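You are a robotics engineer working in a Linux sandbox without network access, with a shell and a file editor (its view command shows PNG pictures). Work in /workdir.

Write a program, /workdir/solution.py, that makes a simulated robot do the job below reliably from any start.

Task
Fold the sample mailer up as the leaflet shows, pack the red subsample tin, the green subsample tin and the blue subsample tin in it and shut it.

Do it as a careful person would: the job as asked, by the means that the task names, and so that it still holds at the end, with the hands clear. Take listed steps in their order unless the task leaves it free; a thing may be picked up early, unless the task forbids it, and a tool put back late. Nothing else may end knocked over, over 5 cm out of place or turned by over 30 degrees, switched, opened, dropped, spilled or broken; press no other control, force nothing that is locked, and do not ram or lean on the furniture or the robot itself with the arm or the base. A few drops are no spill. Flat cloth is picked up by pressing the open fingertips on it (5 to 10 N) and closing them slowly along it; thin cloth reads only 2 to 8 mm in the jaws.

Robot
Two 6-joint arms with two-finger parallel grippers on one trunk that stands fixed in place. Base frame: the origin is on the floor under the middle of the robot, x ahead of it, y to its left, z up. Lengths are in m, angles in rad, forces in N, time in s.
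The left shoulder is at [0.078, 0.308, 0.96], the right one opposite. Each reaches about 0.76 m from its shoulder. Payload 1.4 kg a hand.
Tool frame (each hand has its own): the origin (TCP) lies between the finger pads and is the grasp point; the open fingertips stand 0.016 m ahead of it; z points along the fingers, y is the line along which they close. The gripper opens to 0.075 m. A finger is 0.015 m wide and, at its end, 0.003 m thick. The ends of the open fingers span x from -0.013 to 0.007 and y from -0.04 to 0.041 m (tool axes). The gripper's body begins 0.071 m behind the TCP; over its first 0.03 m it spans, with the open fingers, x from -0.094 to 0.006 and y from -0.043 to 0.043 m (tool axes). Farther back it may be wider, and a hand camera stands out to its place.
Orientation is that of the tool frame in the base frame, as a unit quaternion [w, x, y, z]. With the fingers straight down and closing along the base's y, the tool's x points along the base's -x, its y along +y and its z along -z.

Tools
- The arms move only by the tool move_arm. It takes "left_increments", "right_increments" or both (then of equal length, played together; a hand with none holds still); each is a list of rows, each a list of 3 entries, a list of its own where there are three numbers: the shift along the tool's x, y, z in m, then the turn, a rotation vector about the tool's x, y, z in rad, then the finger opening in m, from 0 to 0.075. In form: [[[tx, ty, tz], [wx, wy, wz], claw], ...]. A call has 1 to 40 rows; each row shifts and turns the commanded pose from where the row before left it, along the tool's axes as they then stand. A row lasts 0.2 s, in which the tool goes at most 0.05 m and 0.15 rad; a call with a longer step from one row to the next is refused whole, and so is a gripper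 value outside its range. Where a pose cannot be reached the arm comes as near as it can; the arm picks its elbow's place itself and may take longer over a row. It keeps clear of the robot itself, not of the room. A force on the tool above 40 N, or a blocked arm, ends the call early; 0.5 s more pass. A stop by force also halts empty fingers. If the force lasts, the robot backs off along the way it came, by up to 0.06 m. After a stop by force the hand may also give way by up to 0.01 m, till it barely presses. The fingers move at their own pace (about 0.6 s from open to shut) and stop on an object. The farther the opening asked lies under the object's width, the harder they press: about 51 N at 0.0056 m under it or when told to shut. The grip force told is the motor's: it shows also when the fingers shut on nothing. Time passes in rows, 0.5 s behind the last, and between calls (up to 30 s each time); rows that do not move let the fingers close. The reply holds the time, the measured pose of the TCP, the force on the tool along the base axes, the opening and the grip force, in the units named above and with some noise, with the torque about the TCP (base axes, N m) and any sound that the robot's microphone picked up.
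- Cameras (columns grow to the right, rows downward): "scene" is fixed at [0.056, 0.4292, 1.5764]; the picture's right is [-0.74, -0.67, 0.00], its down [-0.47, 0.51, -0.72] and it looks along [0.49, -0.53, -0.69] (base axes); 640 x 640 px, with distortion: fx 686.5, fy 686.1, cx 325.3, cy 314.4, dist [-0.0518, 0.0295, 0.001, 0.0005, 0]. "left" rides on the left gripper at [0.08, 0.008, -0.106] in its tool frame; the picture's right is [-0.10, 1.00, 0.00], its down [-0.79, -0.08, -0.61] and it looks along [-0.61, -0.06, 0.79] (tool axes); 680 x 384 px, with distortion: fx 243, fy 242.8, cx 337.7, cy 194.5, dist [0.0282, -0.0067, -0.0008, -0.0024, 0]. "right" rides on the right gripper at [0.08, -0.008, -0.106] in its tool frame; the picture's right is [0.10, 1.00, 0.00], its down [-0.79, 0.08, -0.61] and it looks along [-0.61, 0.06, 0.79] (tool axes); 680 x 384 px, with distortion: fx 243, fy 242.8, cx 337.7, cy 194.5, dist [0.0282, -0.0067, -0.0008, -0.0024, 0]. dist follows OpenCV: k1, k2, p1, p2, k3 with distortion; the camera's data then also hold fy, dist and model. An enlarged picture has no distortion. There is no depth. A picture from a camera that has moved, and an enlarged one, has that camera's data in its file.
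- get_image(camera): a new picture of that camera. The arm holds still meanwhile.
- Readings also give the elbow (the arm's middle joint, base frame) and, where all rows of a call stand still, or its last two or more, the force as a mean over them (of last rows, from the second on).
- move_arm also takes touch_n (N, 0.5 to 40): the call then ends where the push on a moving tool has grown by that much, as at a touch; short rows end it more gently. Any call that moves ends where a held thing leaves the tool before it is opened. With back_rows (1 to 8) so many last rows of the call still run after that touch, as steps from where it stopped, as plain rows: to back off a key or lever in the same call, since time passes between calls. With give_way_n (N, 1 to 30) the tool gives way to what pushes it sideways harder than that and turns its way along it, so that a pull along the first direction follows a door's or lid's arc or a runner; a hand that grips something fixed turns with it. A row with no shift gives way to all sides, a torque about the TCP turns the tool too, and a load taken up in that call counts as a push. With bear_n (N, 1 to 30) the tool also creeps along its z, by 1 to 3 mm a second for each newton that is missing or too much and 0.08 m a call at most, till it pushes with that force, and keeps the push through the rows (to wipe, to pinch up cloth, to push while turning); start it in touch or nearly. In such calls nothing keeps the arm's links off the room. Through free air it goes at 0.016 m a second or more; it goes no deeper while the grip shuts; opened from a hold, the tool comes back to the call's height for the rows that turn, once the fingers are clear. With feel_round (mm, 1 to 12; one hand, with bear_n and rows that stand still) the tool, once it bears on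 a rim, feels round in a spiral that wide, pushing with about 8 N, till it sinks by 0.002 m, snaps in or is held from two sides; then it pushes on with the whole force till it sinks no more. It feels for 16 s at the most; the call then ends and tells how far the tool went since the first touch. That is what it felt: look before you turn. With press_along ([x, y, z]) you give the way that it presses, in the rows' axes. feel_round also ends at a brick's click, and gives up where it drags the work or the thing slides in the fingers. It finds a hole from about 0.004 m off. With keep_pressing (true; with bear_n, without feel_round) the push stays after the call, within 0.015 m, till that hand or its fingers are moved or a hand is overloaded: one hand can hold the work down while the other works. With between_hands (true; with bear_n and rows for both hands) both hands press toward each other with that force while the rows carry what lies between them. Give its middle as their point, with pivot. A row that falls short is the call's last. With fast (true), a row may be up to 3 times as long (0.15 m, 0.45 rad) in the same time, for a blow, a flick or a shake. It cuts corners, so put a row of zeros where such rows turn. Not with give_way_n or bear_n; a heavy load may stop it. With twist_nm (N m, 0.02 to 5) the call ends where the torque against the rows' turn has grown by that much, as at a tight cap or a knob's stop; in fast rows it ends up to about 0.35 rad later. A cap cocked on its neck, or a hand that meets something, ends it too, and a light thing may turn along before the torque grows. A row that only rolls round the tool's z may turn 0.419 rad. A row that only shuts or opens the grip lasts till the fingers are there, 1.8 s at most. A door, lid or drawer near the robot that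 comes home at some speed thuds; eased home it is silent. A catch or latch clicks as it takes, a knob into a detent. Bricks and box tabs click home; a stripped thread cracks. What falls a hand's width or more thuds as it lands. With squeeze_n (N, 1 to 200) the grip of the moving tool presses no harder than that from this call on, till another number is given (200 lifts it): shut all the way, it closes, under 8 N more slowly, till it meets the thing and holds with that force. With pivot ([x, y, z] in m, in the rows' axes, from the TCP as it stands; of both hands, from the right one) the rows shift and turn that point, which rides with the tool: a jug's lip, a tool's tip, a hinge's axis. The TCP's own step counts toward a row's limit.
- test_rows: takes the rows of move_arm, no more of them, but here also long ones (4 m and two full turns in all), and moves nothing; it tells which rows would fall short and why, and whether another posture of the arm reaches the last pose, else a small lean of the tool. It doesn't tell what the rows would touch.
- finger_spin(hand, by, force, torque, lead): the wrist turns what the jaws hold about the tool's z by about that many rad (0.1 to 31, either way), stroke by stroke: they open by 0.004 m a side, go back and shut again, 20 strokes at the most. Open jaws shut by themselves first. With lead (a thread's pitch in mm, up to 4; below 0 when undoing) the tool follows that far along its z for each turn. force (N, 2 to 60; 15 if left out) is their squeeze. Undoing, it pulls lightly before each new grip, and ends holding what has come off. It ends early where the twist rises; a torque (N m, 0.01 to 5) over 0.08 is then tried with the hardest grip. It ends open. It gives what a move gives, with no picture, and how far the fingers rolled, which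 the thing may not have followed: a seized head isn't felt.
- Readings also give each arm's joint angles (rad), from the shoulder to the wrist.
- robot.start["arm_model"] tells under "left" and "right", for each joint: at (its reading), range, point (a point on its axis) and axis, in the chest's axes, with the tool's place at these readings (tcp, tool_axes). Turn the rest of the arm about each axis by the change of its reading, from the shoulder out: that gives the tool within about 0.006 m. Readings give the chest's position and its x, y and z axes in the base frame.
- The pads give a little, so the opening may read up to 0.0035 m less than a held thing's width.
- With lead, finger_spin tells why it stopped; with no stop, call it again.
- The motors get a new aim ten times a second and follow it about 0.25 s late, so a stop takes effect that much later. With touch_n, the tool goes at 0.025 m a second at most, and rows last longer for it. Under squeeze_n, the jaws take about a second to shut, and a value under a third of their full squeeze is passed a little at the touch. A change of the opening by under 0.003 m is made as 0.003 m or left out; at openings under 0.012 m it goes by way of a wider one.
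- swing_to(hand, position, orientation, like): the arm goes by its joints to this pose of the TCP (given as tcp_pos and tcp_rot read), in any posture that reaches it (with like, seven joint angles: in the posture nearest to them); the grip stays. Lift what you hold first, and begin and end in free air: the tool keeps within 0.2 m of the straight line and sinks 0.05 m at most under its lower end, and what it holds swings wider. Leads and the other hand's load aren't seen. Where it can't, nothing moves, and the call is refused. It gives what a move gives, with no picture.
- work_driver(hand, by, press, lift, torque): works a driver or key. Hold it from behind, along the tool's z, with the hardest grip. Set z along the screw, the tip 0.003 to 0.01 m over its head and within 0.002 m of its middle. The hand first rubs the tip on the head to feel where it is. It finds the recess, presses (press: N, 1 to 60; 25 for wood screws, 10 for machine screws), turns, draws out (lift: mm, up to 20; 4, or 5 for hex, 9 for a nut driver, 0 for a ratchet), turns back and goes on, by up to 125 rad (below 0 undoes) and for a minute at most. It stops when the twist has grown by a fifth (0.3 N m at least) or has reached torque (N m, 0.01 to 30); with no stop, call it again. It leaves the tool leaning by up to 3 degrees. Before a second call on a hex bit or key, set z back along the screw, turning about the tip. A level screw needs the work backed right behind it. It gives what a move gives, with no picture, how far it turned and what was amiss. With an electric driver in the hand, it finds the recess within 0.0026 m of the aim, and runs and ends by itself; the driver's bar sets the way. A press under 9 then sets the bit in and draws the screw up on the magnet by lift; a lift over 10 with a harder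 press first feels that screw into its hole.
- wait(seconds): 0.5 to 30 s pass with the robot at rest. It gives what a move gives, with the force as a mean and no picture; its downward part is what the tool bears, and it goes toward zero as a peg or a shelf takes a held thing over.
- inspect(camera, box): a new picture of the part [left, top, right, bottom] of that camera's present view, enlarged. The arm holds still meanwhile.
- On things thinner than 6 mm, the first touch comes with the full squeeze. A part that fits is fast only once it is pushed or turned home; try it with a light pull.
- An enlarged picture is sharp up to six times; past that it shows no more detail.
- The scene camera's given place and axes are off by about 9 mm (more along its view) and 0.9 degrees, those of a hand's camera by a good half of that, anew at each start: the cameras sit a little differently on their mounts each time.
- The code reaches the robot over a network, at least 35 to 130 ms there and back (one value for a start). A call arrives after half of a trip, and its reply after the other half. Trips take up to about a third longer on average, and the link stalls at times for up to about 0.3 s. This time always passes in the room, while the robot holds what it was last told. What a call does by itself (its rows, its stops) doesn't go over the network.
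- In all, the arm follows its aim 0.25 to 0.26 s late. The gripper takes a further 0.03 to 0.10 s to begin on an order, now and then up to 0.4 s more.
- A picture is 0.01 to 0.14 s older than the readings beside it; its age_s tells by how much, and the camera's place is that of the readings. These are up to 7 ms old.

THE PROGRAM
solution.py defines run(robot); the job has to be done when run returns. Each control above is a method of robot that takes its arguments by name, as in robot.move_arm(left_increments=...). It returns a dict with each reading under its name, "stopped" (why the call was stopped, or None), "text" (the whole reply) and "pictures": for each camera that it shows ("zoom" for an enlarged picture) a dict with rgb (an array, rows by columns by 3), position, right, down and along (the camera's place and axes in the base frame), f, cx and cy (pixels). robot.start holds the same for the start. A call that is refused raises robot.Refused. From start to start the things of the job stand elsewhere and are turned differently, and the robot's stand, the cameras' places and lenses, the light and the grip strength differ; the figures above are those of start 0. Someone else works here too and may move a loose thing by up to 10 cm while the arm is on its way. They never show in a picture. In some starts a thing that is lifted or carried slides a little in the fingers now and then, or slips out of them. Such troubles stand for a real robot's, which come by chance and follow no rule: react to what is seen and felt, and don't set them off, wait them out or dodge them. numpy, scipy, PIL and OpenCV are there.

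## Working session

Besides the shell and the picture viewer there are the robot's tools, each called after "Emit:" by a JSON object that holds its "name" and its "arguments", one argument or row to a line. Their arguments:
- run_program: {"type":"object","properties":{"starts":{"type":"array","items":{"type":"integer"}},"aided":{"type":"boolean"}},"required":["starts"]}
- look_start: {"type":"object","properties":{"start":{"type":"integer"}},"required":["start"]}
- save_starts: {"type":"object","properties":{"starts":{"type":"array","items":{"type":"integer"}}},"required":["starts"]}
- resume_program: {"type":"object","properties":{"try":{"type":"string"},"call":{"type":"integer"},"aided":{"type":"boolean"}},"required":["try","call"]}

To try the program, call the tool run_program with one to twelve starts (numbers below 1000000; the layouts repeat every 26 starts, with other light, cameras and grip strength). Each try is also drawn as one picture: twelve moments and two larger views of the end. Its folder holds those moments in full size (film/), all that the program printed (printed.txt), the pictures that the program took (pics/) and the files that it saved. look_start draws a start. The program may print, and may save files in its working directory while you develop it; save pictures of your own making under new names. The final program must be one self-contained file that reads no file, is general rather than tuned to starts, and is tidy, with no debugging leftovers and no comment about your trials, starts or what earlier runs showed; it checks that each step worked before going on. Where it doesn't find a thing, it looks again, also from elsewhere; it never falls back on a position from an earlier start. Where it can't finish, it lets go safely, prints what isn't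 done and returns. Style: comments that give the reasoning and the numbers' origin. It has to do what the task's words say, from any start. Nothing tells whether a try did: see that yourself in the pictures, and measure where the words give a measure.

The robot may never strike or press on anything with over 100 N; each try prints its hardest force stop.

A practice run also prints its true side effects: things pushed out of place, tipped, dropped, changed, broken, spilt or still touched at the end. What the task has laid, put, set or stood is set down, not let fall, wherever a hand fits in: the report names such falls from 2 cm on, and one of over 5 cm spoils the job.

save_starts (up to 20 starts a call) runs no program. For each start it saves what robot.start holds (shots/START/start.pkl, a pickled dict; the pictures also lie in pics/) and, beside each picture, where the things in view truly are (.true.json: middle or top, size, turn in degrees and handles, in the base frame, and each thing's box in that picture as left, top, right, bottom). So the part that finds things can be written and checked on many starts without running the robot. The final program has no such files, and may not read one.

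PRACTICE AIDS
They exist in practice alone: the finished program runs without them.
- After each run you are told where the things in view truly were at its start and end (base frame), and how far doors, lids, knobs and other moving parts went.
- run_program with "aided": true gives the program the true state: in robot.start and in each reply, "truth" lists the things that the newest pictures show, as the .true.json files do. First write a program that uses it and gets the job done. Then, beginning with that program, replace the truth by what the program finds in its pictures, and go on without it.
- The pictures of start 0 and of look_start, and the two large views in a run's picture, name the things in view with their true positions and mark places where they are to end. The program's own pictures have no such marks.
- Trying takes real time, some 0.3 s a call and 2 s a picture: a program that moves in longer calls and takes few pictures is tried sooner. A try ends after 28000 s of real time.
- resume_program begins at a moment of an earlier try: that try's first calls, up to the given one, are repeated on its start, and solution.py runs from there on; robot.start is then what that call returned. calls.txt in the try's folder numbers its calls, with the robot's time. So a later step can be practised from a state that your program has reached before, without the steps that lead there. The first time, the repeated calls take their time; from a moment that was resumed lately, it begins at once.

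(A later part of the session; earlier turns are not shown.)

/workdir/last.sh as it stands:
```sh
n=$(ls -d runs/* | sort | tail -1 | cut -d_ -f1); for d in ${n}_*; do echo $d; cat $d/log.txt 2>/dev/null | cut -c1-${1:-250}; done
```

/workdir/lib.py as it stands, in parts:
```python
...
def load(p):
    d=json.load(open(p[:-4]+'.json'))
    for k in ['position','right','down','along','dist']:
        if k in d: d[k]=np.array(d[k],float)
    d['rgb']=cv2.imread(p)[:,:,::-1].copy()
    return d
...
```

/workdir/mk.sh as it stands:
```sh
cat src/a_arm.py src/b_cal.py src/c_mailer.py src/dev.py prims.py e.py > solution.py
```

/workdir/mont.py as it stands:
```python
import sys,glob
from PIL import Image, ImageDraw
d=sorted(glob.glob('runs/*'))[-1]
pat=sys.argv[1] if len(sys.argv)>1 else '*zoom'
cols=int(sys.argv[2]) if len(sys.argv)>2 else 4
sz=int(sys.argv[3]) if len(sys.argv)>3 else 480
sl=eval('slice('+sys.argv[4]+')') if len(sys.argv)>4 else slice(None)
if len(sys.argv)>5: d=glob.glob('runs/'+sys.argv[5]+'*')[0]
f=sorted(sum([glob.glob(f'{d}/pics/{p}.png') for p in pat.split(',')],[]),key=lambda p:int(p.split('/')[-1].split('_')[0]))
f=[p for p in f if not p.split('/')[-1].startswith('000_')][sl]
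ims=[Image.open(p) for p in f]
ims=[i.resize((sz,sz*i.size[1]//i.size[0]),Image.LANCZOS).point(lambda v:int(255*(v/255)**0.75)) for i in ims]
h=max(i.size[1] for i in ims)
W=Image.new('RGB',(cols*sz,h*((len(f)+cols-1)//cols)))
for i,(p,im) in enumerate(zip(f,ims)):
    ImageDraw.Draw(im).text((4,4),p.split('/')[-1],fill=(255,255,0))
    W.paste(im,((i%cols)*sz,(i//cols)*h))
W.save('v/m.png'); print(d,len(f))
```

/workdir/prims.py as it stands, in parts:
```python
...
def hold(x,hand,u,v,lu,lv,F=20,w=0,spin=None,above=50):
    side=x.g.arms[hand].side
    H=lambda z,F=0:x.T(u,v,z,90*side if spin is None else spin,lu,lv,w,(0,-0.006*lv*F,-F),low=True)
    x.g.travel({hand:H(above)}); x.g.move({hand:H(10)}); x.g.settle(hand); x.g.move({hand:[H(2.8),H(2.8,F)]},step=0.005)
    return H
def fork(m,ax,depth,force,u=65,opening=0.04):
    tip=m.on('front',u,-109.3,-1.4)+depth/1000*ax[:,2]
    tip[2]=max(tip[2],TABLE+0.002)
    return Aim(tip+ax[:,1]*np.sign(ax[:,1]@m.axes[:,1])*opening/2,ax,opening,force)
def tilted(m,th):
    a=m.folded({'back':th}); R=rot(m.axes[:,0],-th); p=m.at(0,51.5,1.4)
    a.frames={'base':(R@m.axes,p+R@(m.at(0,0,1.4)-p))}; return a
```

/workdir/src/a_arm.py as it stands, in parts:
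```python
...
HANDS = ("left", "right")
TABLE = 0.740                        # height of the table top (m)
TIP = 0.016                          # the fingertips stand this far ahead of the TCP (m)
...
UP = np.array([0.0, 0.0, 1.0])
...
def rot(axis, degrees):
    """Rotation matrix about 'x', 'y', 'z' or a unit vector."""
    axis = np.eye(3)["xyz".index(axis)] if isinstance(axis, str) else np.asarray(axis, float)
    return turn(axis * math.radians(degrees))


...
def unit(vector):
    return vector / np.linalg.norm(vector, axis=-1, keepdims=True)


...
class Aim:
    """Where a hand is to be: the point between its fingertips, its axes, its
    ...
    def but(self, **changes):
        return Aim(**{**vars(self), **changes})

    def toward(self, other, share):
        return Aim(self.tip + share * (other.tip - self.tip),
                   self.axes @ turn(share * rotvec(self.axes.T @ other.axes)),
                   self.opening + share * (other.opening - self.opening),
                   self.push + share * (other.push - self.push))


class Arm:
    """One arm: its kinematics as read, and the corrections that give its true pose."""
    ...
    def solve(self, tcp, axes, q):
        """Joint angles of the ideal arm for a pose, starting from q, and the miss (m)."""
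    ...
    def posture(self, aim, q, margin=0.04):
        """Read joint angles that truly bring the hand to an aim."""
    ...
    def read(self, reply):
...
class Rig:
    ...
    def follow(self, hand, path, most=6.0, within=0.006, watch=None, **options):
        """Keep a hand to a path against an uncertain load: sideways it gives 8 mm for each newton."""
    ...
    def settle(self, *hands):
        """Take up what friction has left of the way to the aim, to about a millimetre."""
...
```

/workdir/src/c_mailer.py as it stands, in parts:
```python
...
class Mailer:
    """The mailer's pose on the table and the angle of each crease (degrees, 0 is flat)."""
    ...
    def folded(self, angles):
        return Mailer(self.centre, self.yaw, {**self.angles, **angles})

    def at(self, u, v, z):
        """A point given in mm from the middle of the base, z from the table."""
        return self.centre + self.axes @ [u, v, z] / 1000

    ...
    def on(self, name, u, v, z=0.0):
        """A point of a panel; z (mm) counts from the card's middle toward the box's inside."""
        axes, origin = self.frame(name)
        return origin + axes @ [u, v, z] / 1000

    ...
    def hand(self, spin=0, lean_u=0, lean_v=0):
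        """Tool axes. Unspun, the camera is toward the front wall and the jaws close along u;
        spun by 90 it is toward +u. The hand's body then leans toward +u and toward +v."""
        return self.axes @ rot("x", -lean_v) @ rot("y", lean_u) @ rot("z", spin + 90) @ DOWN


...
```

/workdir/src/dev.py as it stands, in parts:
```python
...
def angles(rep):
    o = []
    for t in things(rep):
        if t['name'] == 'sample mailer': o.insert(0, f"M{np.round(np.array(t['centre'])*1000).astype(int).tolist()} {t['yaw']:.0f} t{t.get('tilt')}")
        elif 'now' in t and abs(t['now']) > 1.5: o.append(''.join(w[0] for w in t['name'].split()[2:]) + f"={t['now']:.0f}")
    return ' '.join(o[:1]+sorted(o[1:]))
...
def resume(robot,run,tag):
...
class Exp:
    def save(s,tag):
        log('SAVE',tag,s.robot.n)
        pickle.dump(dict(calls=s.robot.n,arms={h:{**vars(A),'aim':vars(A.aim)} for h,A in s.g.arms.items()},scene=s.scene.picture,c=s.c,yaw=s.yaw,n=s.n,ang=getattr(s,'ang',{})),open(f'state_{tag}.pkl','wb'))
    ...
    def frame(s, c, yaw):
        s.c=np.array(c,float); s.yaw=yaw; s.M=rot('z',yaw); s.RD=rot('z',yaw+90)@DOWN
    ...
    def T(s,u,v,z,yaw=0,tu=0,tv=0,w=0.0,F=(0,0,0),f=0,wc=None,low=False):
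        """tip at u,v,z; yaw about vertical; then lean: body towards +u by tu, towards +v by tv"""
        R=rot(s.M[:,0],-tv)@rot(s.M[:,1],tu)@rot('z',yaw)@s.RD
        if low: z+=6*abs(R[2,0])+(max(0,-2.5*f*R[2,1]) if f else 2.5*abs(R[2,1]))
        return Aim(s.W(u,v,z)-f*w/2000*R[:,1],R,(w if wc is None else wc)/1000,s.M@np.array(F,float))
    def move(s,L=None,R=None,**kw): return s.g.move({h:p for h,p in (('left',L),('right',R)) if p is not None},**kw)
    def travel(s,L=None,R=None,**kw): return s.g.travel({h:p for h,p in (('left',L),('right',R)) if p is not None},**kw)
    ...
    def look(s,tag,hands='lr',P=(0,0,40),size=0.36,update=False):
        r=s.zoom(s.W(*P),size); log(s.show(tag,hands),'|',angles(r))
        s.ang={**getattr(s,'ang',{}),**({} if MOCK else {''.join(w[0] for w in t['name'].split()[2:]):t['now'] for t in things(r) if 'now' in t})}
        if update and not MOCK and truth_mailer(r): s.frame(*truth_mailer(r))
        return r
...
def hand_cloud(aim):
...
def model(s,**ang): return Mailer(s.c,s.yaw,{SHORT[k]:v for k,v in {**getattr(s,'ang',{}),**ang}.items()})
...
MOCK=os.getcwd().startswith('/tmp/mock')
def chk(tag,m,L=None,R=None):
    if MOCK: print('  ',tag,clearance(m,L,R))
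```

View /workdir/v/m.png

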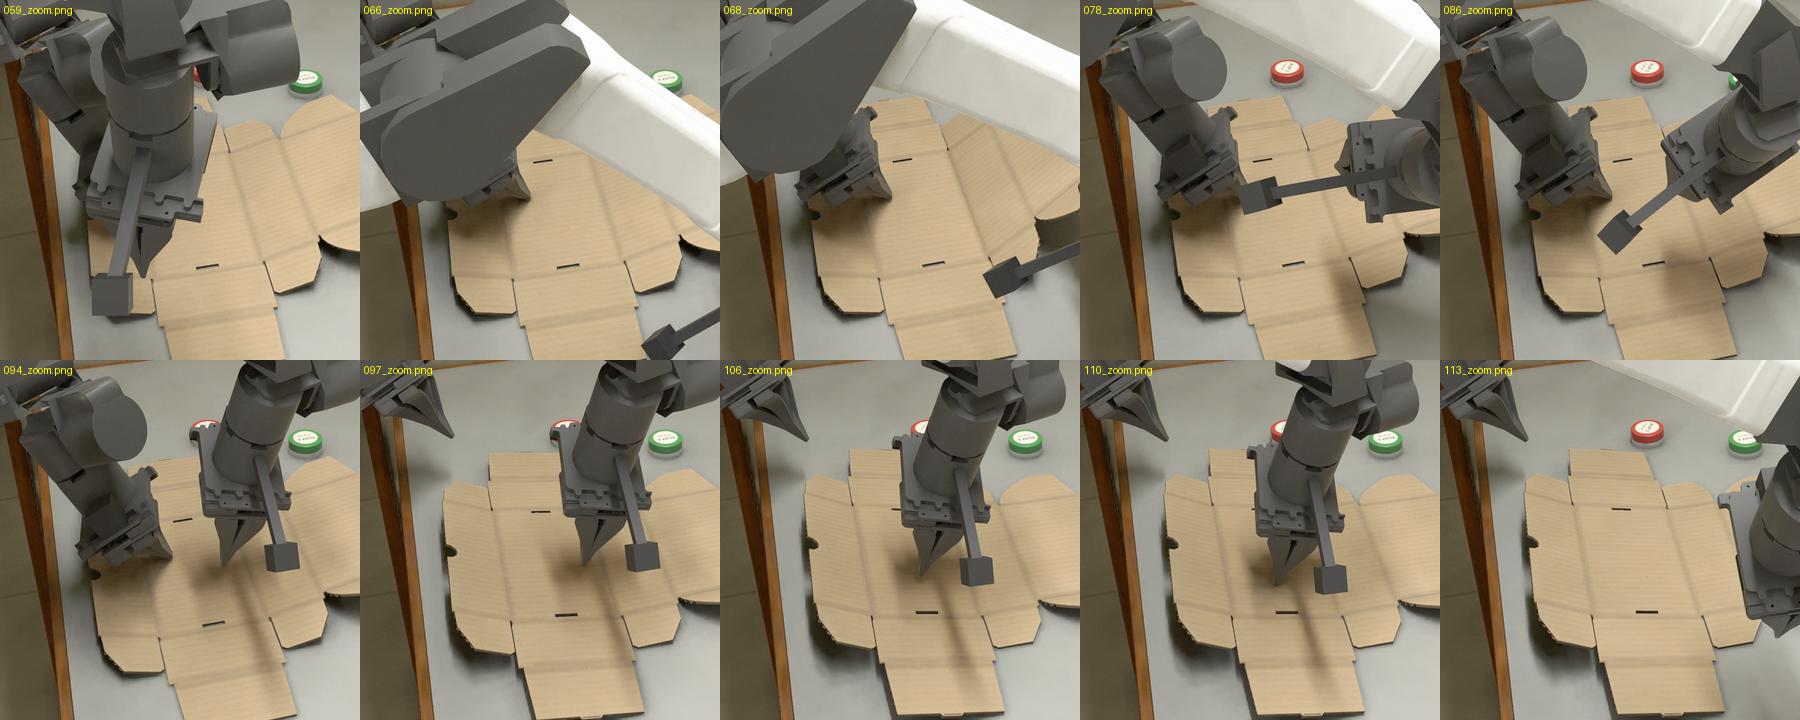

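```bash
cd /workdir && cat > e.py <<'E'
def run(robot):
    x=resume(robot,'037','c'); T=x.T; g=x.g
    x.frame(x.W(0,-2,0),x.yaw)
    x.move(R=T(260,20,110,40,35,0))
    H=hold(x,'left',-35,-24,-20,0,w=36,above=70); x.look('held',update=True)
    m=x.model(); U=m.axes[:,0]
    def W(th,sw,p,opening=0,T=1.4,Rad=0,u=96,r=118):
        a=m.folded({'back':th,'right wing':p}); fr=a.frame('back')[0]
        return Aim(a.on('right wing',u,51.5+r),rot(U,th-90)@rot(UP,-p)@m.hand(90,90-sw),opening,fr@[0,-Rad,T])
    th=m.angles['back']; w0=W(th,-20,17,0.024,0); out=w0.but(tip=w0.tip-w0.axes[:,2]*0.05)
    chk('w0',m,H(2.8),w0)
    x.travel(R=out.but(tip=out.tip+UP*0.06)); x.move(R=out); g.settle('right'); x.move(R=w0,step=0.01); x.look('under'); x.save('c')
    x.move(R=w0.but(opening=0),squeeze_n=10,hold=4); x.look('pinched')
    for t,sw,p in ((30,-15,10),(45,0,3),(60,15,0),(80,30,0),(96,40,0)):
        a=W(t,sw,p); chk(t,m.folded({'back':t}),H(2.8),a); g.follow('right',[a],step=0.012,most=2)
        if t in (45,96): x.look(f'{t}')
    x.move(R=W(96,40,0),squeeze_n=200,hold=3,leaning=True); x.move(R=W(96,40,0,Rad=6),leaning=True); x.look('rad')
    x.save('d')
    x.move(L=[H(2.8),H(8),T(-130,-60,30,-90,-20,-15),T(-220,-30,70,-90,-20,-10)]); x.look('gone')
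    for t,rad in ((110,5),(122,4),(132,3)):
        a=W(t,40,0,Rad=rad); chk(t,m.folded({'back':t}),None,a); x.move(R=a,leaning=True,step=0.01); x.look(f'{t}')
    x.save('e')
E
sh mk.sh; python3 mock.py 15
```

```text
   w0 L.tip/base 0, R.tip/right wing X10, R.fing/right wing X9, R.cam/table 3, R.cam/right inner X0
   30 L.tip/base 0, R.tip/right wing X2, R.fing/right wing X3, R.cam/table -6, R.cam/right inner X10
   45 L.tip/base 0, R.tip/right wing X7, R.fing/right wing X8, R.cam/table 2
15 call 12 the right hand cannot reach [ 0.562 -0.141  0.826] [15]
```

```bash
cd /workdir && cat > k.py <<'E'
import pickle,json,os,numpy as np
src=''.join(open(f'/workdir/src/{n}.py').read() for n in ('a_arm','b_cal','c_mailer','dev')); exec(src)
start=pickle.load(open('/workdir/shots/14/start.pkl','rb')); ARM={h:Arm(start,h) for h in HANDS}
def ok(h,aim,margin=0.08):
    A=ARM[h]; q=A.zero.copy(); a0=Aim(A.tip,A.axes,0)
    try:
        return A.posture(aim,A.solve(*(lambda b:(b.tip-TIP*b.axes[:,2],b.axes))(a0.toward(aim,0.5)),q)[0],margin)
    except OutOfReach: return None
def low(aim): return min(p[:,2].min() for k,p in hand_cloud(aim).items() if k!='tip')*1000-740
E
python3 - <<'E'
exec(open('/workdir/k.py').read())
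print(np.round(np.degrees([ARM['right'].low,ARM['right'].high])))
for xc,yc,yaw in ((0.40,0,-90),(0.44,0,-90),(0.44,0,-105)):
  m=Mailer([xc,yc,TABLE],yaw); U=m.axes[:,0]; print(xc,yc,yaw)
  for th in (20,35,50,65,80,95,115,135):
    o=f'{th:4d}'
    for p in (0,15,30):
        a=m.folded({'back':th,'right wing':p}); s=''
        for sw in range(-30,71,10):
            aim=Aim(a.on('right wing',96,51.5+118),rot(U,th-90)@rot(UP,-p)@m.hand(90,90-sw),0.01)
            s+='.' if ok('right',aim) is None else '_' if low(aim)<10 else '#'
        o+='  '+s
    print(o)
E
```

```text
[[-148.  -88.    2.  -88.    2. -118.]
 [ 173.  118.  175.   88.  178.  118.]]
0.4 0 -90
  20  .._........  ___#.......  _####......
  35  ...........  .__##......  _#####.....
  50  ...........  .._###.....  ._#####....
  65  ....###....  ...######..  ..#######..
  80  ....#######  ...########  ...########
  95  ....#######  ....#######  ....#######
 115  ....#######  .....######  ......#####
 135  ....#######  ........###  .........##
0.44 0 -90
  20  .__........  ___........  _###.......
  35  ...........  .__#.......  _####......
  50  ...........  .._##......  ._####.....
  65  ....#......  ...#####...  ..######...
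  80  ....######.  ...########  ...########
  95  ....#######  ....#######  ....#######
 115  ....#######  .....######  ......#####
 135  ....#######  .......####  .........##
0.44 0 -105
  20  ..._.......  .__##......  _#####.....
  35  ...__......  .._###.....  .######....
  50  ..._##.....  .._#####...  ..######...
  65  ..._#####..  ...#######.  ...#######.
  80  ...########  ....#######  ....#######
  95  ....#######  ....#######  .....######
 115  ....#######  .....######  ......#####
 135  ......#####  ........###  ........###
```

```bash
cd /workdir && cat >> prims.py <<'E'
def lift_base(x):
    T=x.T; g=x.g; m=x.model(); ax=m.hand(90,8,-25); V=m.axes[:,1]
    def Lf(th,k=1):
        a=tilted(m,th); e=a.on('front',65,-109.3); r=unit(m.at(65,51.5,0)-e)
        return fork(a,ax,16,k*(np.interp(th,(25,60),(2.5,0.8))*r+(1.6 if th<25 else 1.2)*np.cross(m.axes[:,0],r)))
    p=Lf(0,0); back=p.but(tip=p.tip-0.012*V)
    H=hold(x,'left',-45,85,-22,0,w=30)
    x.move(R=back); x.move(R=[p,p.but(push=2*V)],step=0.004)
    x.move(R=[Lf(t) for t in (3,10,20,30,40,50,60,72)],step=0.01); x.look('lift'); chk('72',tilted(m,70),H(2.8),Lf(70))
    e=Lf(30,0)
    x.move(R=[Lf(72,0),Lf(50,0),e,e.but(tip=e.tip-0.025*V),e.but(tip=e.tip-0.025*V+0.05*UP),T(260,-20,170,60,30,0)],step=0.02)
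    x.move(L=[H(2.8),H(10),T(-45,85,130,-90,-22,0)],step=0.01); x.look('free',update=True)
def wing_sweep(x):
    T=x.T; g=x.g
    H=hold(x,'left',-35,-24,-20,0,w=36,above=110); x.look('held',update=True)
    if MOCK: x.ang['bw']=28
    m=x.model(); U=m.axes[:,0]
    def W(th,sw,p,opening=0,T=1.4,Rad=0,u=96,r=118):
        a=m.folded({'back':th,'right wing':p}); fr=a.frame('back')[0]
        return Aim(a.on('right wing',u,51.5+r),rot(U,th-90)@rot(UP,-p)@m.hand(90,90-sw),opening,fr@[0,-Rad,T])
    th=m.angles['back']; w0=W(th,-5,28,0.046,0); n=m.frame('back')[0][:,2]; w1=w0.but(tip=w0.tip-0.013*n); out=w1.but(tip=w1.tip+U*0.05)
    chk('w0',m,H(2.8),w1)
    x.travel(R=out.but(tip=out.tip+UP*0.06)); x.move(R=out); g.settle('right'); x.move(R=w1,step=0.01); x.look('under')
    x.move(R=[w0.but(opening=0.02)]); x.move(R=w0.but(opening=0),squeeze_n=10,hold=4); x.look('pinched')
    for t,sw,p in ((40,3,26),(52,10,22),(65,20,15),(80,30,5),(96,40,-8)):
        a=W(t,sw,p); chk(t,m.folded({'back':t}),H(2.8),a); g.follow('right',[a],step=0.012,most=2)
        if t in (52,96): x.look(f'{t}')
    x.move(R=W(96,40,0),squeeze_n=200,hold=3,leaning=True); x.move(R=W(96,40,0,Rad=6),leaning=True)
    x.save('d')
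    x.move(L=[H(2.8),H(8),T(-130,-60,30,-90,-20,-15),T(-220,-30,70,-90,-20,-10)]); x.look('gone')
    for t,rad in ((110,5),(122,4),(132,3)):
        a=W(t,40,0,Rad=rad); chk(t,m.folded({'back':t}),None,a); x.move(R=a,leaning=True,step=0.01); x.look(f'{t}')
    x.save('e')
E
cat > e.py <<'E'
def run(robot):
    x=resume(robot,'037','b')
    lift_base(x); x.frame(x.W(0,0,0),x.yaw); x.save('c'); wing_sweep(x)
E
sh mk.sh; python3 mock.py 15
```

```text
   72 L.tip/back 0, R.tip/front X9
15 call 9 the left hand cannot reach [0.519 0.002 0.85 ] [3]
```

```bash
cd /workdir && sed -i 's/T(-45,85,130,-90,-22,0)/T(-45,50,70,-90,-22,0)/; s/w=36,above=110/w=36,above=80/' prims.py; sh mk.sh; python3 mock.py 15
```

```text
   72 L.tip/back 0, R.tip/front X9
   w0 L.tip/base 0
   40 L.tip/base 0
   52 L.tip/base 0, R.fing/right wing 5
   65 L.tip/base 0, R.tip/right wing 0, R.fing/right wing 0
   80 L.tip/base 0, R.tip/right wing X6, R.fing/right wing X7
   96 L.tip/base 0, R.tip/right wing X5, R.fing/right wing X5
   110 R.tip/right wing X9, R.fing/right wing X11
   122 R.tip/right wing X9, R.fing/right wing X11
   132 R.tip/right wing X9, R.fing/right wing X11
15 ok 34 57
```

Emit:
{"name": "resume_program", "arguments": {
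  "try": "037_start15",
  "call": 27,
  "aided": true
}}

```text
start 15: the program ran to its end; ended at 108 s after 50 calls; force stops 0; side effects: mailer right dust is still touched; picture: runs/039_start15/film.png
truly, at the start (base frame, m): sample mailer middle [0.427, -0.042, 0.741], turned -97.0 degrees; subsample tin middle [0.498, 0.216, 0.749], turned -120.0 degrees; sample mailer inside top [0.431, -0.042, 0.743], turned -97.0 degrees; subsample tin middle [0.609, 0.157, 0.749], turned -179.0 degrees; subsample tin middle [0.563, -0.313, 0.749], turned -100.0 degrees; sample mailer left front ear middle [0.361, 0.079, 0.741], turned to -0.0 degrees (shut 90.0, open 0.0); sample mailer left inner wall middle [0.448, 0.144, 0.741], turned to -0.0 degrees (shut 90.0, open 0.0); sample mailer left wall top middle [0.445, 0.112, 0.741], turned to -0.0 degrees (shut 90.0, open 0.0); sample mailer left outer wall middle [0.441, 0.08, 0.741], turned to -0.0 degrees (shut 90.0, open 0.0); sample mailer right front ear middle [0.336, -0.144, 0.741], turned to -0.0 degrees (shut 90.0, open 0.0); sample mailer front wall middle [0.347, -0.032, 0.741], turned to 0.0 degrees (shut 90.0, open 0.0); sample mailer right outer wall middle [0.413, -0.163, 0.741], turned to -0.0 degrees (shut 90.0, open 0.0); sample mailer left back ear middle [0.518, 0.061, 0.741], turned to 0.0 degrees (shut 90.0, open 0.0); sample mailer right wall top middle [0.409, -0.195, 0.741], turned to -0.0 degrees (shut 90.0, open 0.0); sample mailer right inner wall middle [0.406, -0.227, 0.741], turned to -0.0 degrees (shut 90.0, open 0.0); sample mailer right back ear middle [0.493, -0.162, 0.741], turned to 0.0 degrees (shut 90.0, open 0.0)
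truly, at the end (base frame, m): sample mailer middle [0.412, -0.029, 0.741], turned -89.0 degrees; subsample tin middle [0.498, 0.216, 0.749], turned -120.0 degrees; sample mailer inside top [0.416, -0.029, 0.743], turned -89.0 degrees; subsample tin middle [0.609, 0.157, 0.749], turned -179.0 degrees; subsample tin middle [0.563, -0.313, 0.749], turned -100.0 degrees; sample mailer right lid wing middle [0.398, -0.133, 0.826], turned to 2.7 degrees (shut 90.0, open 0.0); sample mailer left inner wall middle [0.409, 0.157, 0.742], turned to -0.0 degrees (shut 90.0, open 0.0); sample mailer right back ear middle [0.45, -0.141, 0.764], turned to 0.1 degrees (shut 90.0, open 0.0); sample mailer right outer wall middle [0.415, -0.152, 0.742], turned to 0.6 degrees (shut 90.0, open 0.0); sample mailer right front ear middle [0.337, -0.143, 0.749], turned to 0.0 degrees (shut 90.0, open 0.0); sample mailer right wall top middle [0.416, -0.184, 0.742], turned to -0.0 degrees (shut 90.0, open 0.0); sample mailer left wall top middle [0.409, 0.126, 0.742], turned to -0.0 degrees (shut 90.0, open 0.0); sample mailer lid middle [0.397, -0.03, 0.826], turned to 5.7 degrees (shut 90.0, open 0.0); sample mailer left lid wing middle [0.395, 0.073, 0.826], turned to 0.4 degrees (shut 90.0, open 0.0); sample mailer right inner wall middle [0.416, -0.216, 0.742], turned to -0.0 degrees (shut 90.0, open 0.0); sample mailer tuck flap middle [0.353, -0.03, 0.887], turned to -15.2 degrees (shut 90.0, open 0.0)
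truly, parts that move: sample mailer left front ear turns from 90 (shut) to 0 (open) degrees: -0 at the start, -0 to -0 on the way, -0 at the end; sample mailer left inner wall turns from 90 (shut) to 0 (open) degrees: -0 at the start, -0 to -0 on the way, -0 at the end; sample mailer left wall top turns from 90 (shut) to 0 (open) degrees: -0 at the start, -0 to -0 on the way, -0 at the end; sample mailer left outer wall turns from 90 (shut) to 0 (open) degrees: -0 at the start, -0 to 3.1 on the way, 0.5 at the end; sample mailer right front ear turns from 90 (shut) to 0 (open) degrees: -0 at the start, -0 to -0 on the way, 0 at the end; sample mailer front wall turns from 90 (shut) to 0 (open) degrees: 0 at the start, 0 to 37.9 on the way, 15.9 at the end; sample mailer right outer wall turns from 90 (shut) to 0 (open) degrees: -0 at the start, -0 to 1.2 on the way, 0.6 at the end; sample mailer left back ear turns from 90 (shut) to 0 (open) degrees: 0 at the start, 0 to 0.3 on the way, 0.2 at the end
```

```bash
cd /workdir && sh last.sh; python3 mont.py '*zoom' 6 300 1,None
```

```text
runs/039_start15
lift | l e[3 -3 -5] w30.0 g0 F[2 4 20] P[-0.0 -0.0 -20.0] | r e[-1 -2 -1] w40.0 g0 F[2 -9 -0] P[0.0 1.3 -0.5] | M[466, -41, 790] -92 t70 bw=70 fw=25 low=2
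free | l e[-1 -1 0] w0.0 g42 F[4 8 -0] P[0.0 0.0 0.0] | r e[2 -2 -1] w0.0 g42 F[-1 -6 -2] P[0.0 0.0 0.0] | M[437, -38, 766] -93 t29 bw=28 fw=16
SAVE c 39
held | l e[2 -5 -5] w36.0 g0 F[3 1 22] P[0.0 -0.0 -20.0] | r e[2 -1 -1] w0.0 g42 F[-2 -6 -2] P[0.0 0.0 0.0] | M[431, -37, 741] -93 t0 bw=27 fw=16
under | l e[2 -5 -5] w36.0 g0 F[3 1 21] P[0.0 -0.0 -20.0] | r e[-1 -2 -1] w46.0 g0 F[1 9 -4] P[0.0 0.0 0.0] | M[431, -37, 741] -93 t0 bw=27 fw=16
pinched | l e[2 -5 -5] w36.0 g0 F[2 1 22] P[0.0 -0.0 -20.0] | r e[-2 -1 -3] w2.7 g12 F[1 8 -0] P[0.0 0.0 0.0] | M[430, -37, 741] -93 t0 bw=30 fw=16 l=-3 rlw=28
52 | l e[2 -5 -5] w36.0 g0 F[1 -1 22] P[0.0 -0.0 -20.0] | r e[-0 -1 -6] w2.9 g14 F[-1 9 -5] P[0.6 0.7 1.2] | M[430, -37, 741] -93 t0 bw=53 fw=16 l=-2 rlw=23
96 | l e[2 -9 -4] w36.1 g1 F[3 1 22] P[0.0 -0.0 -20.0] | r e[10 8 -7] w6.1 g13 F[2 8 -4] P[-0.3 0.2 1.0] | M[423, -38, 742] -97 t0 bw=81 fw=16 l=8 rlw=-5 tf=-17
SAVE d 69
gone | l e[1 9 3] w0.0 g42 F[-0 -1 -3] P[0.0 0.0 0.0] | r e[9 3 -5] w2.1 g54 F[2 5 6] P[-0.3 0.7 -5.1] | M[427, -36, 742] -100 t0 bw=81 l=13 rlw=-4 tf=-15
110 | l e[-0 4 2] w0.0 g41 F[1 -0 -1] P[0.0 0.0 0.0] | r e[5 -6 -1] w2.1 g54 F[2 3 6] P[-0.4 1.5 -4.1] | M[412, -34, 743] -95 t1 l=9 tf=-15
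122 | l e[0 4 2] w0.0 g42 F[-0 -0 -3] P[0.0 0.0 0.0] | r e[1 -4 1] w2.1 g54 F[1 1 3] P[-0.6 1.9 -2.9] | M[408, -32, 742] -91 t0 l=10 rlw=2 tf=-15
132 | l e[0 4 3] w0.0 g42 F[0 -0 -3] P[0.0 0.0 0.0] | r e[-1 -3 1] w2.1 g54 F[1 0 7] P[-0.9 1.9 -1.9] | M[412, -29, 742] -89 t0 l=6 rlw=3 tf=-15
SAVE e 77
runs/039_start15 11
```

View /workdir/v/m.png

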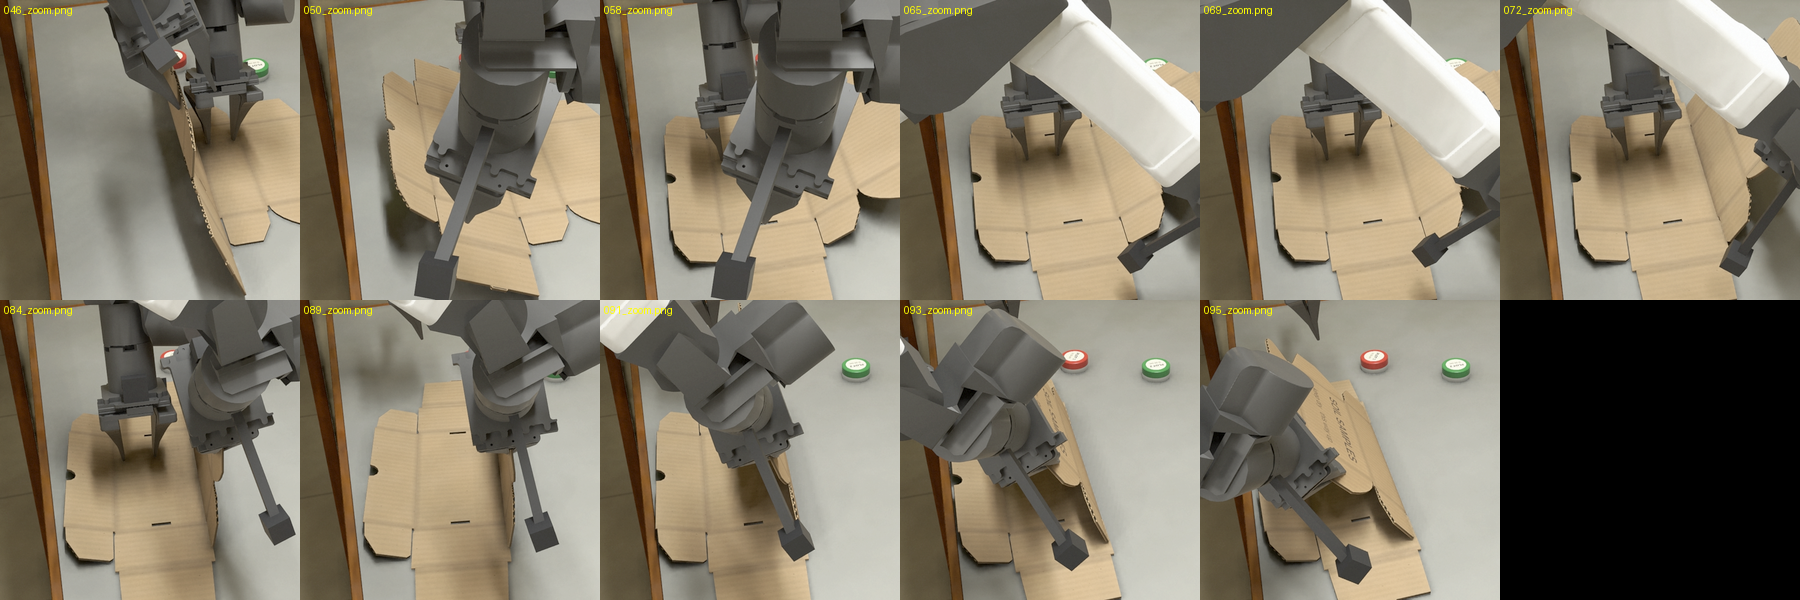

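```bash
cd /workdir && python3 - <<'E'
s=open('prims.py').read()
s=s[:s.index('def wing_sweep')]+'''def wing_sweep(x):
    T=x.T; g=x.g
    H=hold(x,'left',-20,-22,-8,-30,above=80); x.look('held',update=True)
    if MOCK: x.ang['bw']=28
    m=x.model(); U=m.axes[:,0]
    def W(th,sw,p,opening=0,T=1.4,down=0,lid=0,u=96,r=118):
        a=m.folded({'back':th,'lid':lid,'right wing':p}); fr=a.frame('back')[0]
        return Aim(a.on('right wing',u,51.5+r),rot(U,th+lid-90)@rot(UP,-p)@m.hand(90,90-sw),opening,fr@[0,0,T]-down*UP)
    th=m.angles['back']; w0=W(th,-5,28,0.046,0); n=m.frame('back')[0][:,2]; w1=w0.but(tip=w0.tip-0.013*n); out=w1.but(tip=w1.tip+U*0.05)
    x.travel(R=out.but(tip=out.tip+UP*0.06)); x.move(R=out); g.settle('right'); x.move(R=w1,step=0.01)
    x.move(R=[w0.but(opening=0.02)]); x.move(R=w0.but(opening=0),squeeze_n=10,hold=4)
    for t,sw,p in ((40,3,26),(52,10,22),(65,20,15),(80,32,5),(92,40,-6)):
        g.follow('right',[W(t,sw,p)],step=0.012,most=2)
    x.move(R=W(92,40,-3),squeeze_n=200,hold=3,leaning=True); x.look('92')
    x.save('d')
    for t,l,tt,dn in ((105,0,1,1),(118,0,0.3,2.5),(128,-12,0,8),(136,-35,0,8),(144,-55,0,10),(150,-70,0,12)):
        a=W(t,40,0,T=tt,down=dn,lid=l); chk(t,m.folded({'back':t,'lid':l}),H(2.8),a); g.follow('right',[a],step=0.008,most=4,within=0.004)
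        if t>110: x.look(f'{t}')
    x.move(R=[W(t,sw,p,T=tt,down=dn,lid=l) for t,l,tt,dn,sw,p in ((135,-55,0,4,40,0),(120,-45,0,2,40,0),(100,-38,0,0,35,0),(90,-35,0,0,25,8))],step=0.012); x.look('back')
    e=W(90,25,8,0.03,0,0,-35); x.move(R=e,hold=2); x.move(R=[e.but(tip=e.tip-0.06*e.axes[:,2])]); x.look('rest',update=True)
    x.save('e')
'''
open('prims.py','w').write(s)
E
cat > e.py <<'E'
def run(robot):
    x=resume(robot,'039','c'); wing_sweep(x)
E
sh mk.sh; python3 mock.py 15
```

```text
   105 L.tip/base 0, R.tip/right wing X9, R.fing/right wing X11
   118 L.tip/base 0, R.tip/right wing X9, R.fing/right wing X11
   128 L.tip/base 0, R.tip/right wing X9, R.fing/right wing X11
   136 L.tip/base 0, R.tip/right wing X9, R.fing/right wing X11
   144 L.tip/base 0, R.tip/right wing X9, R.fing/right wing X11
   150 L.tip/base 0, R.tip/right wing X9, R.fing/right wing X11
15 call 37 the right hand cannot reach [ 0.492 -0.136  0.851] [2]
```

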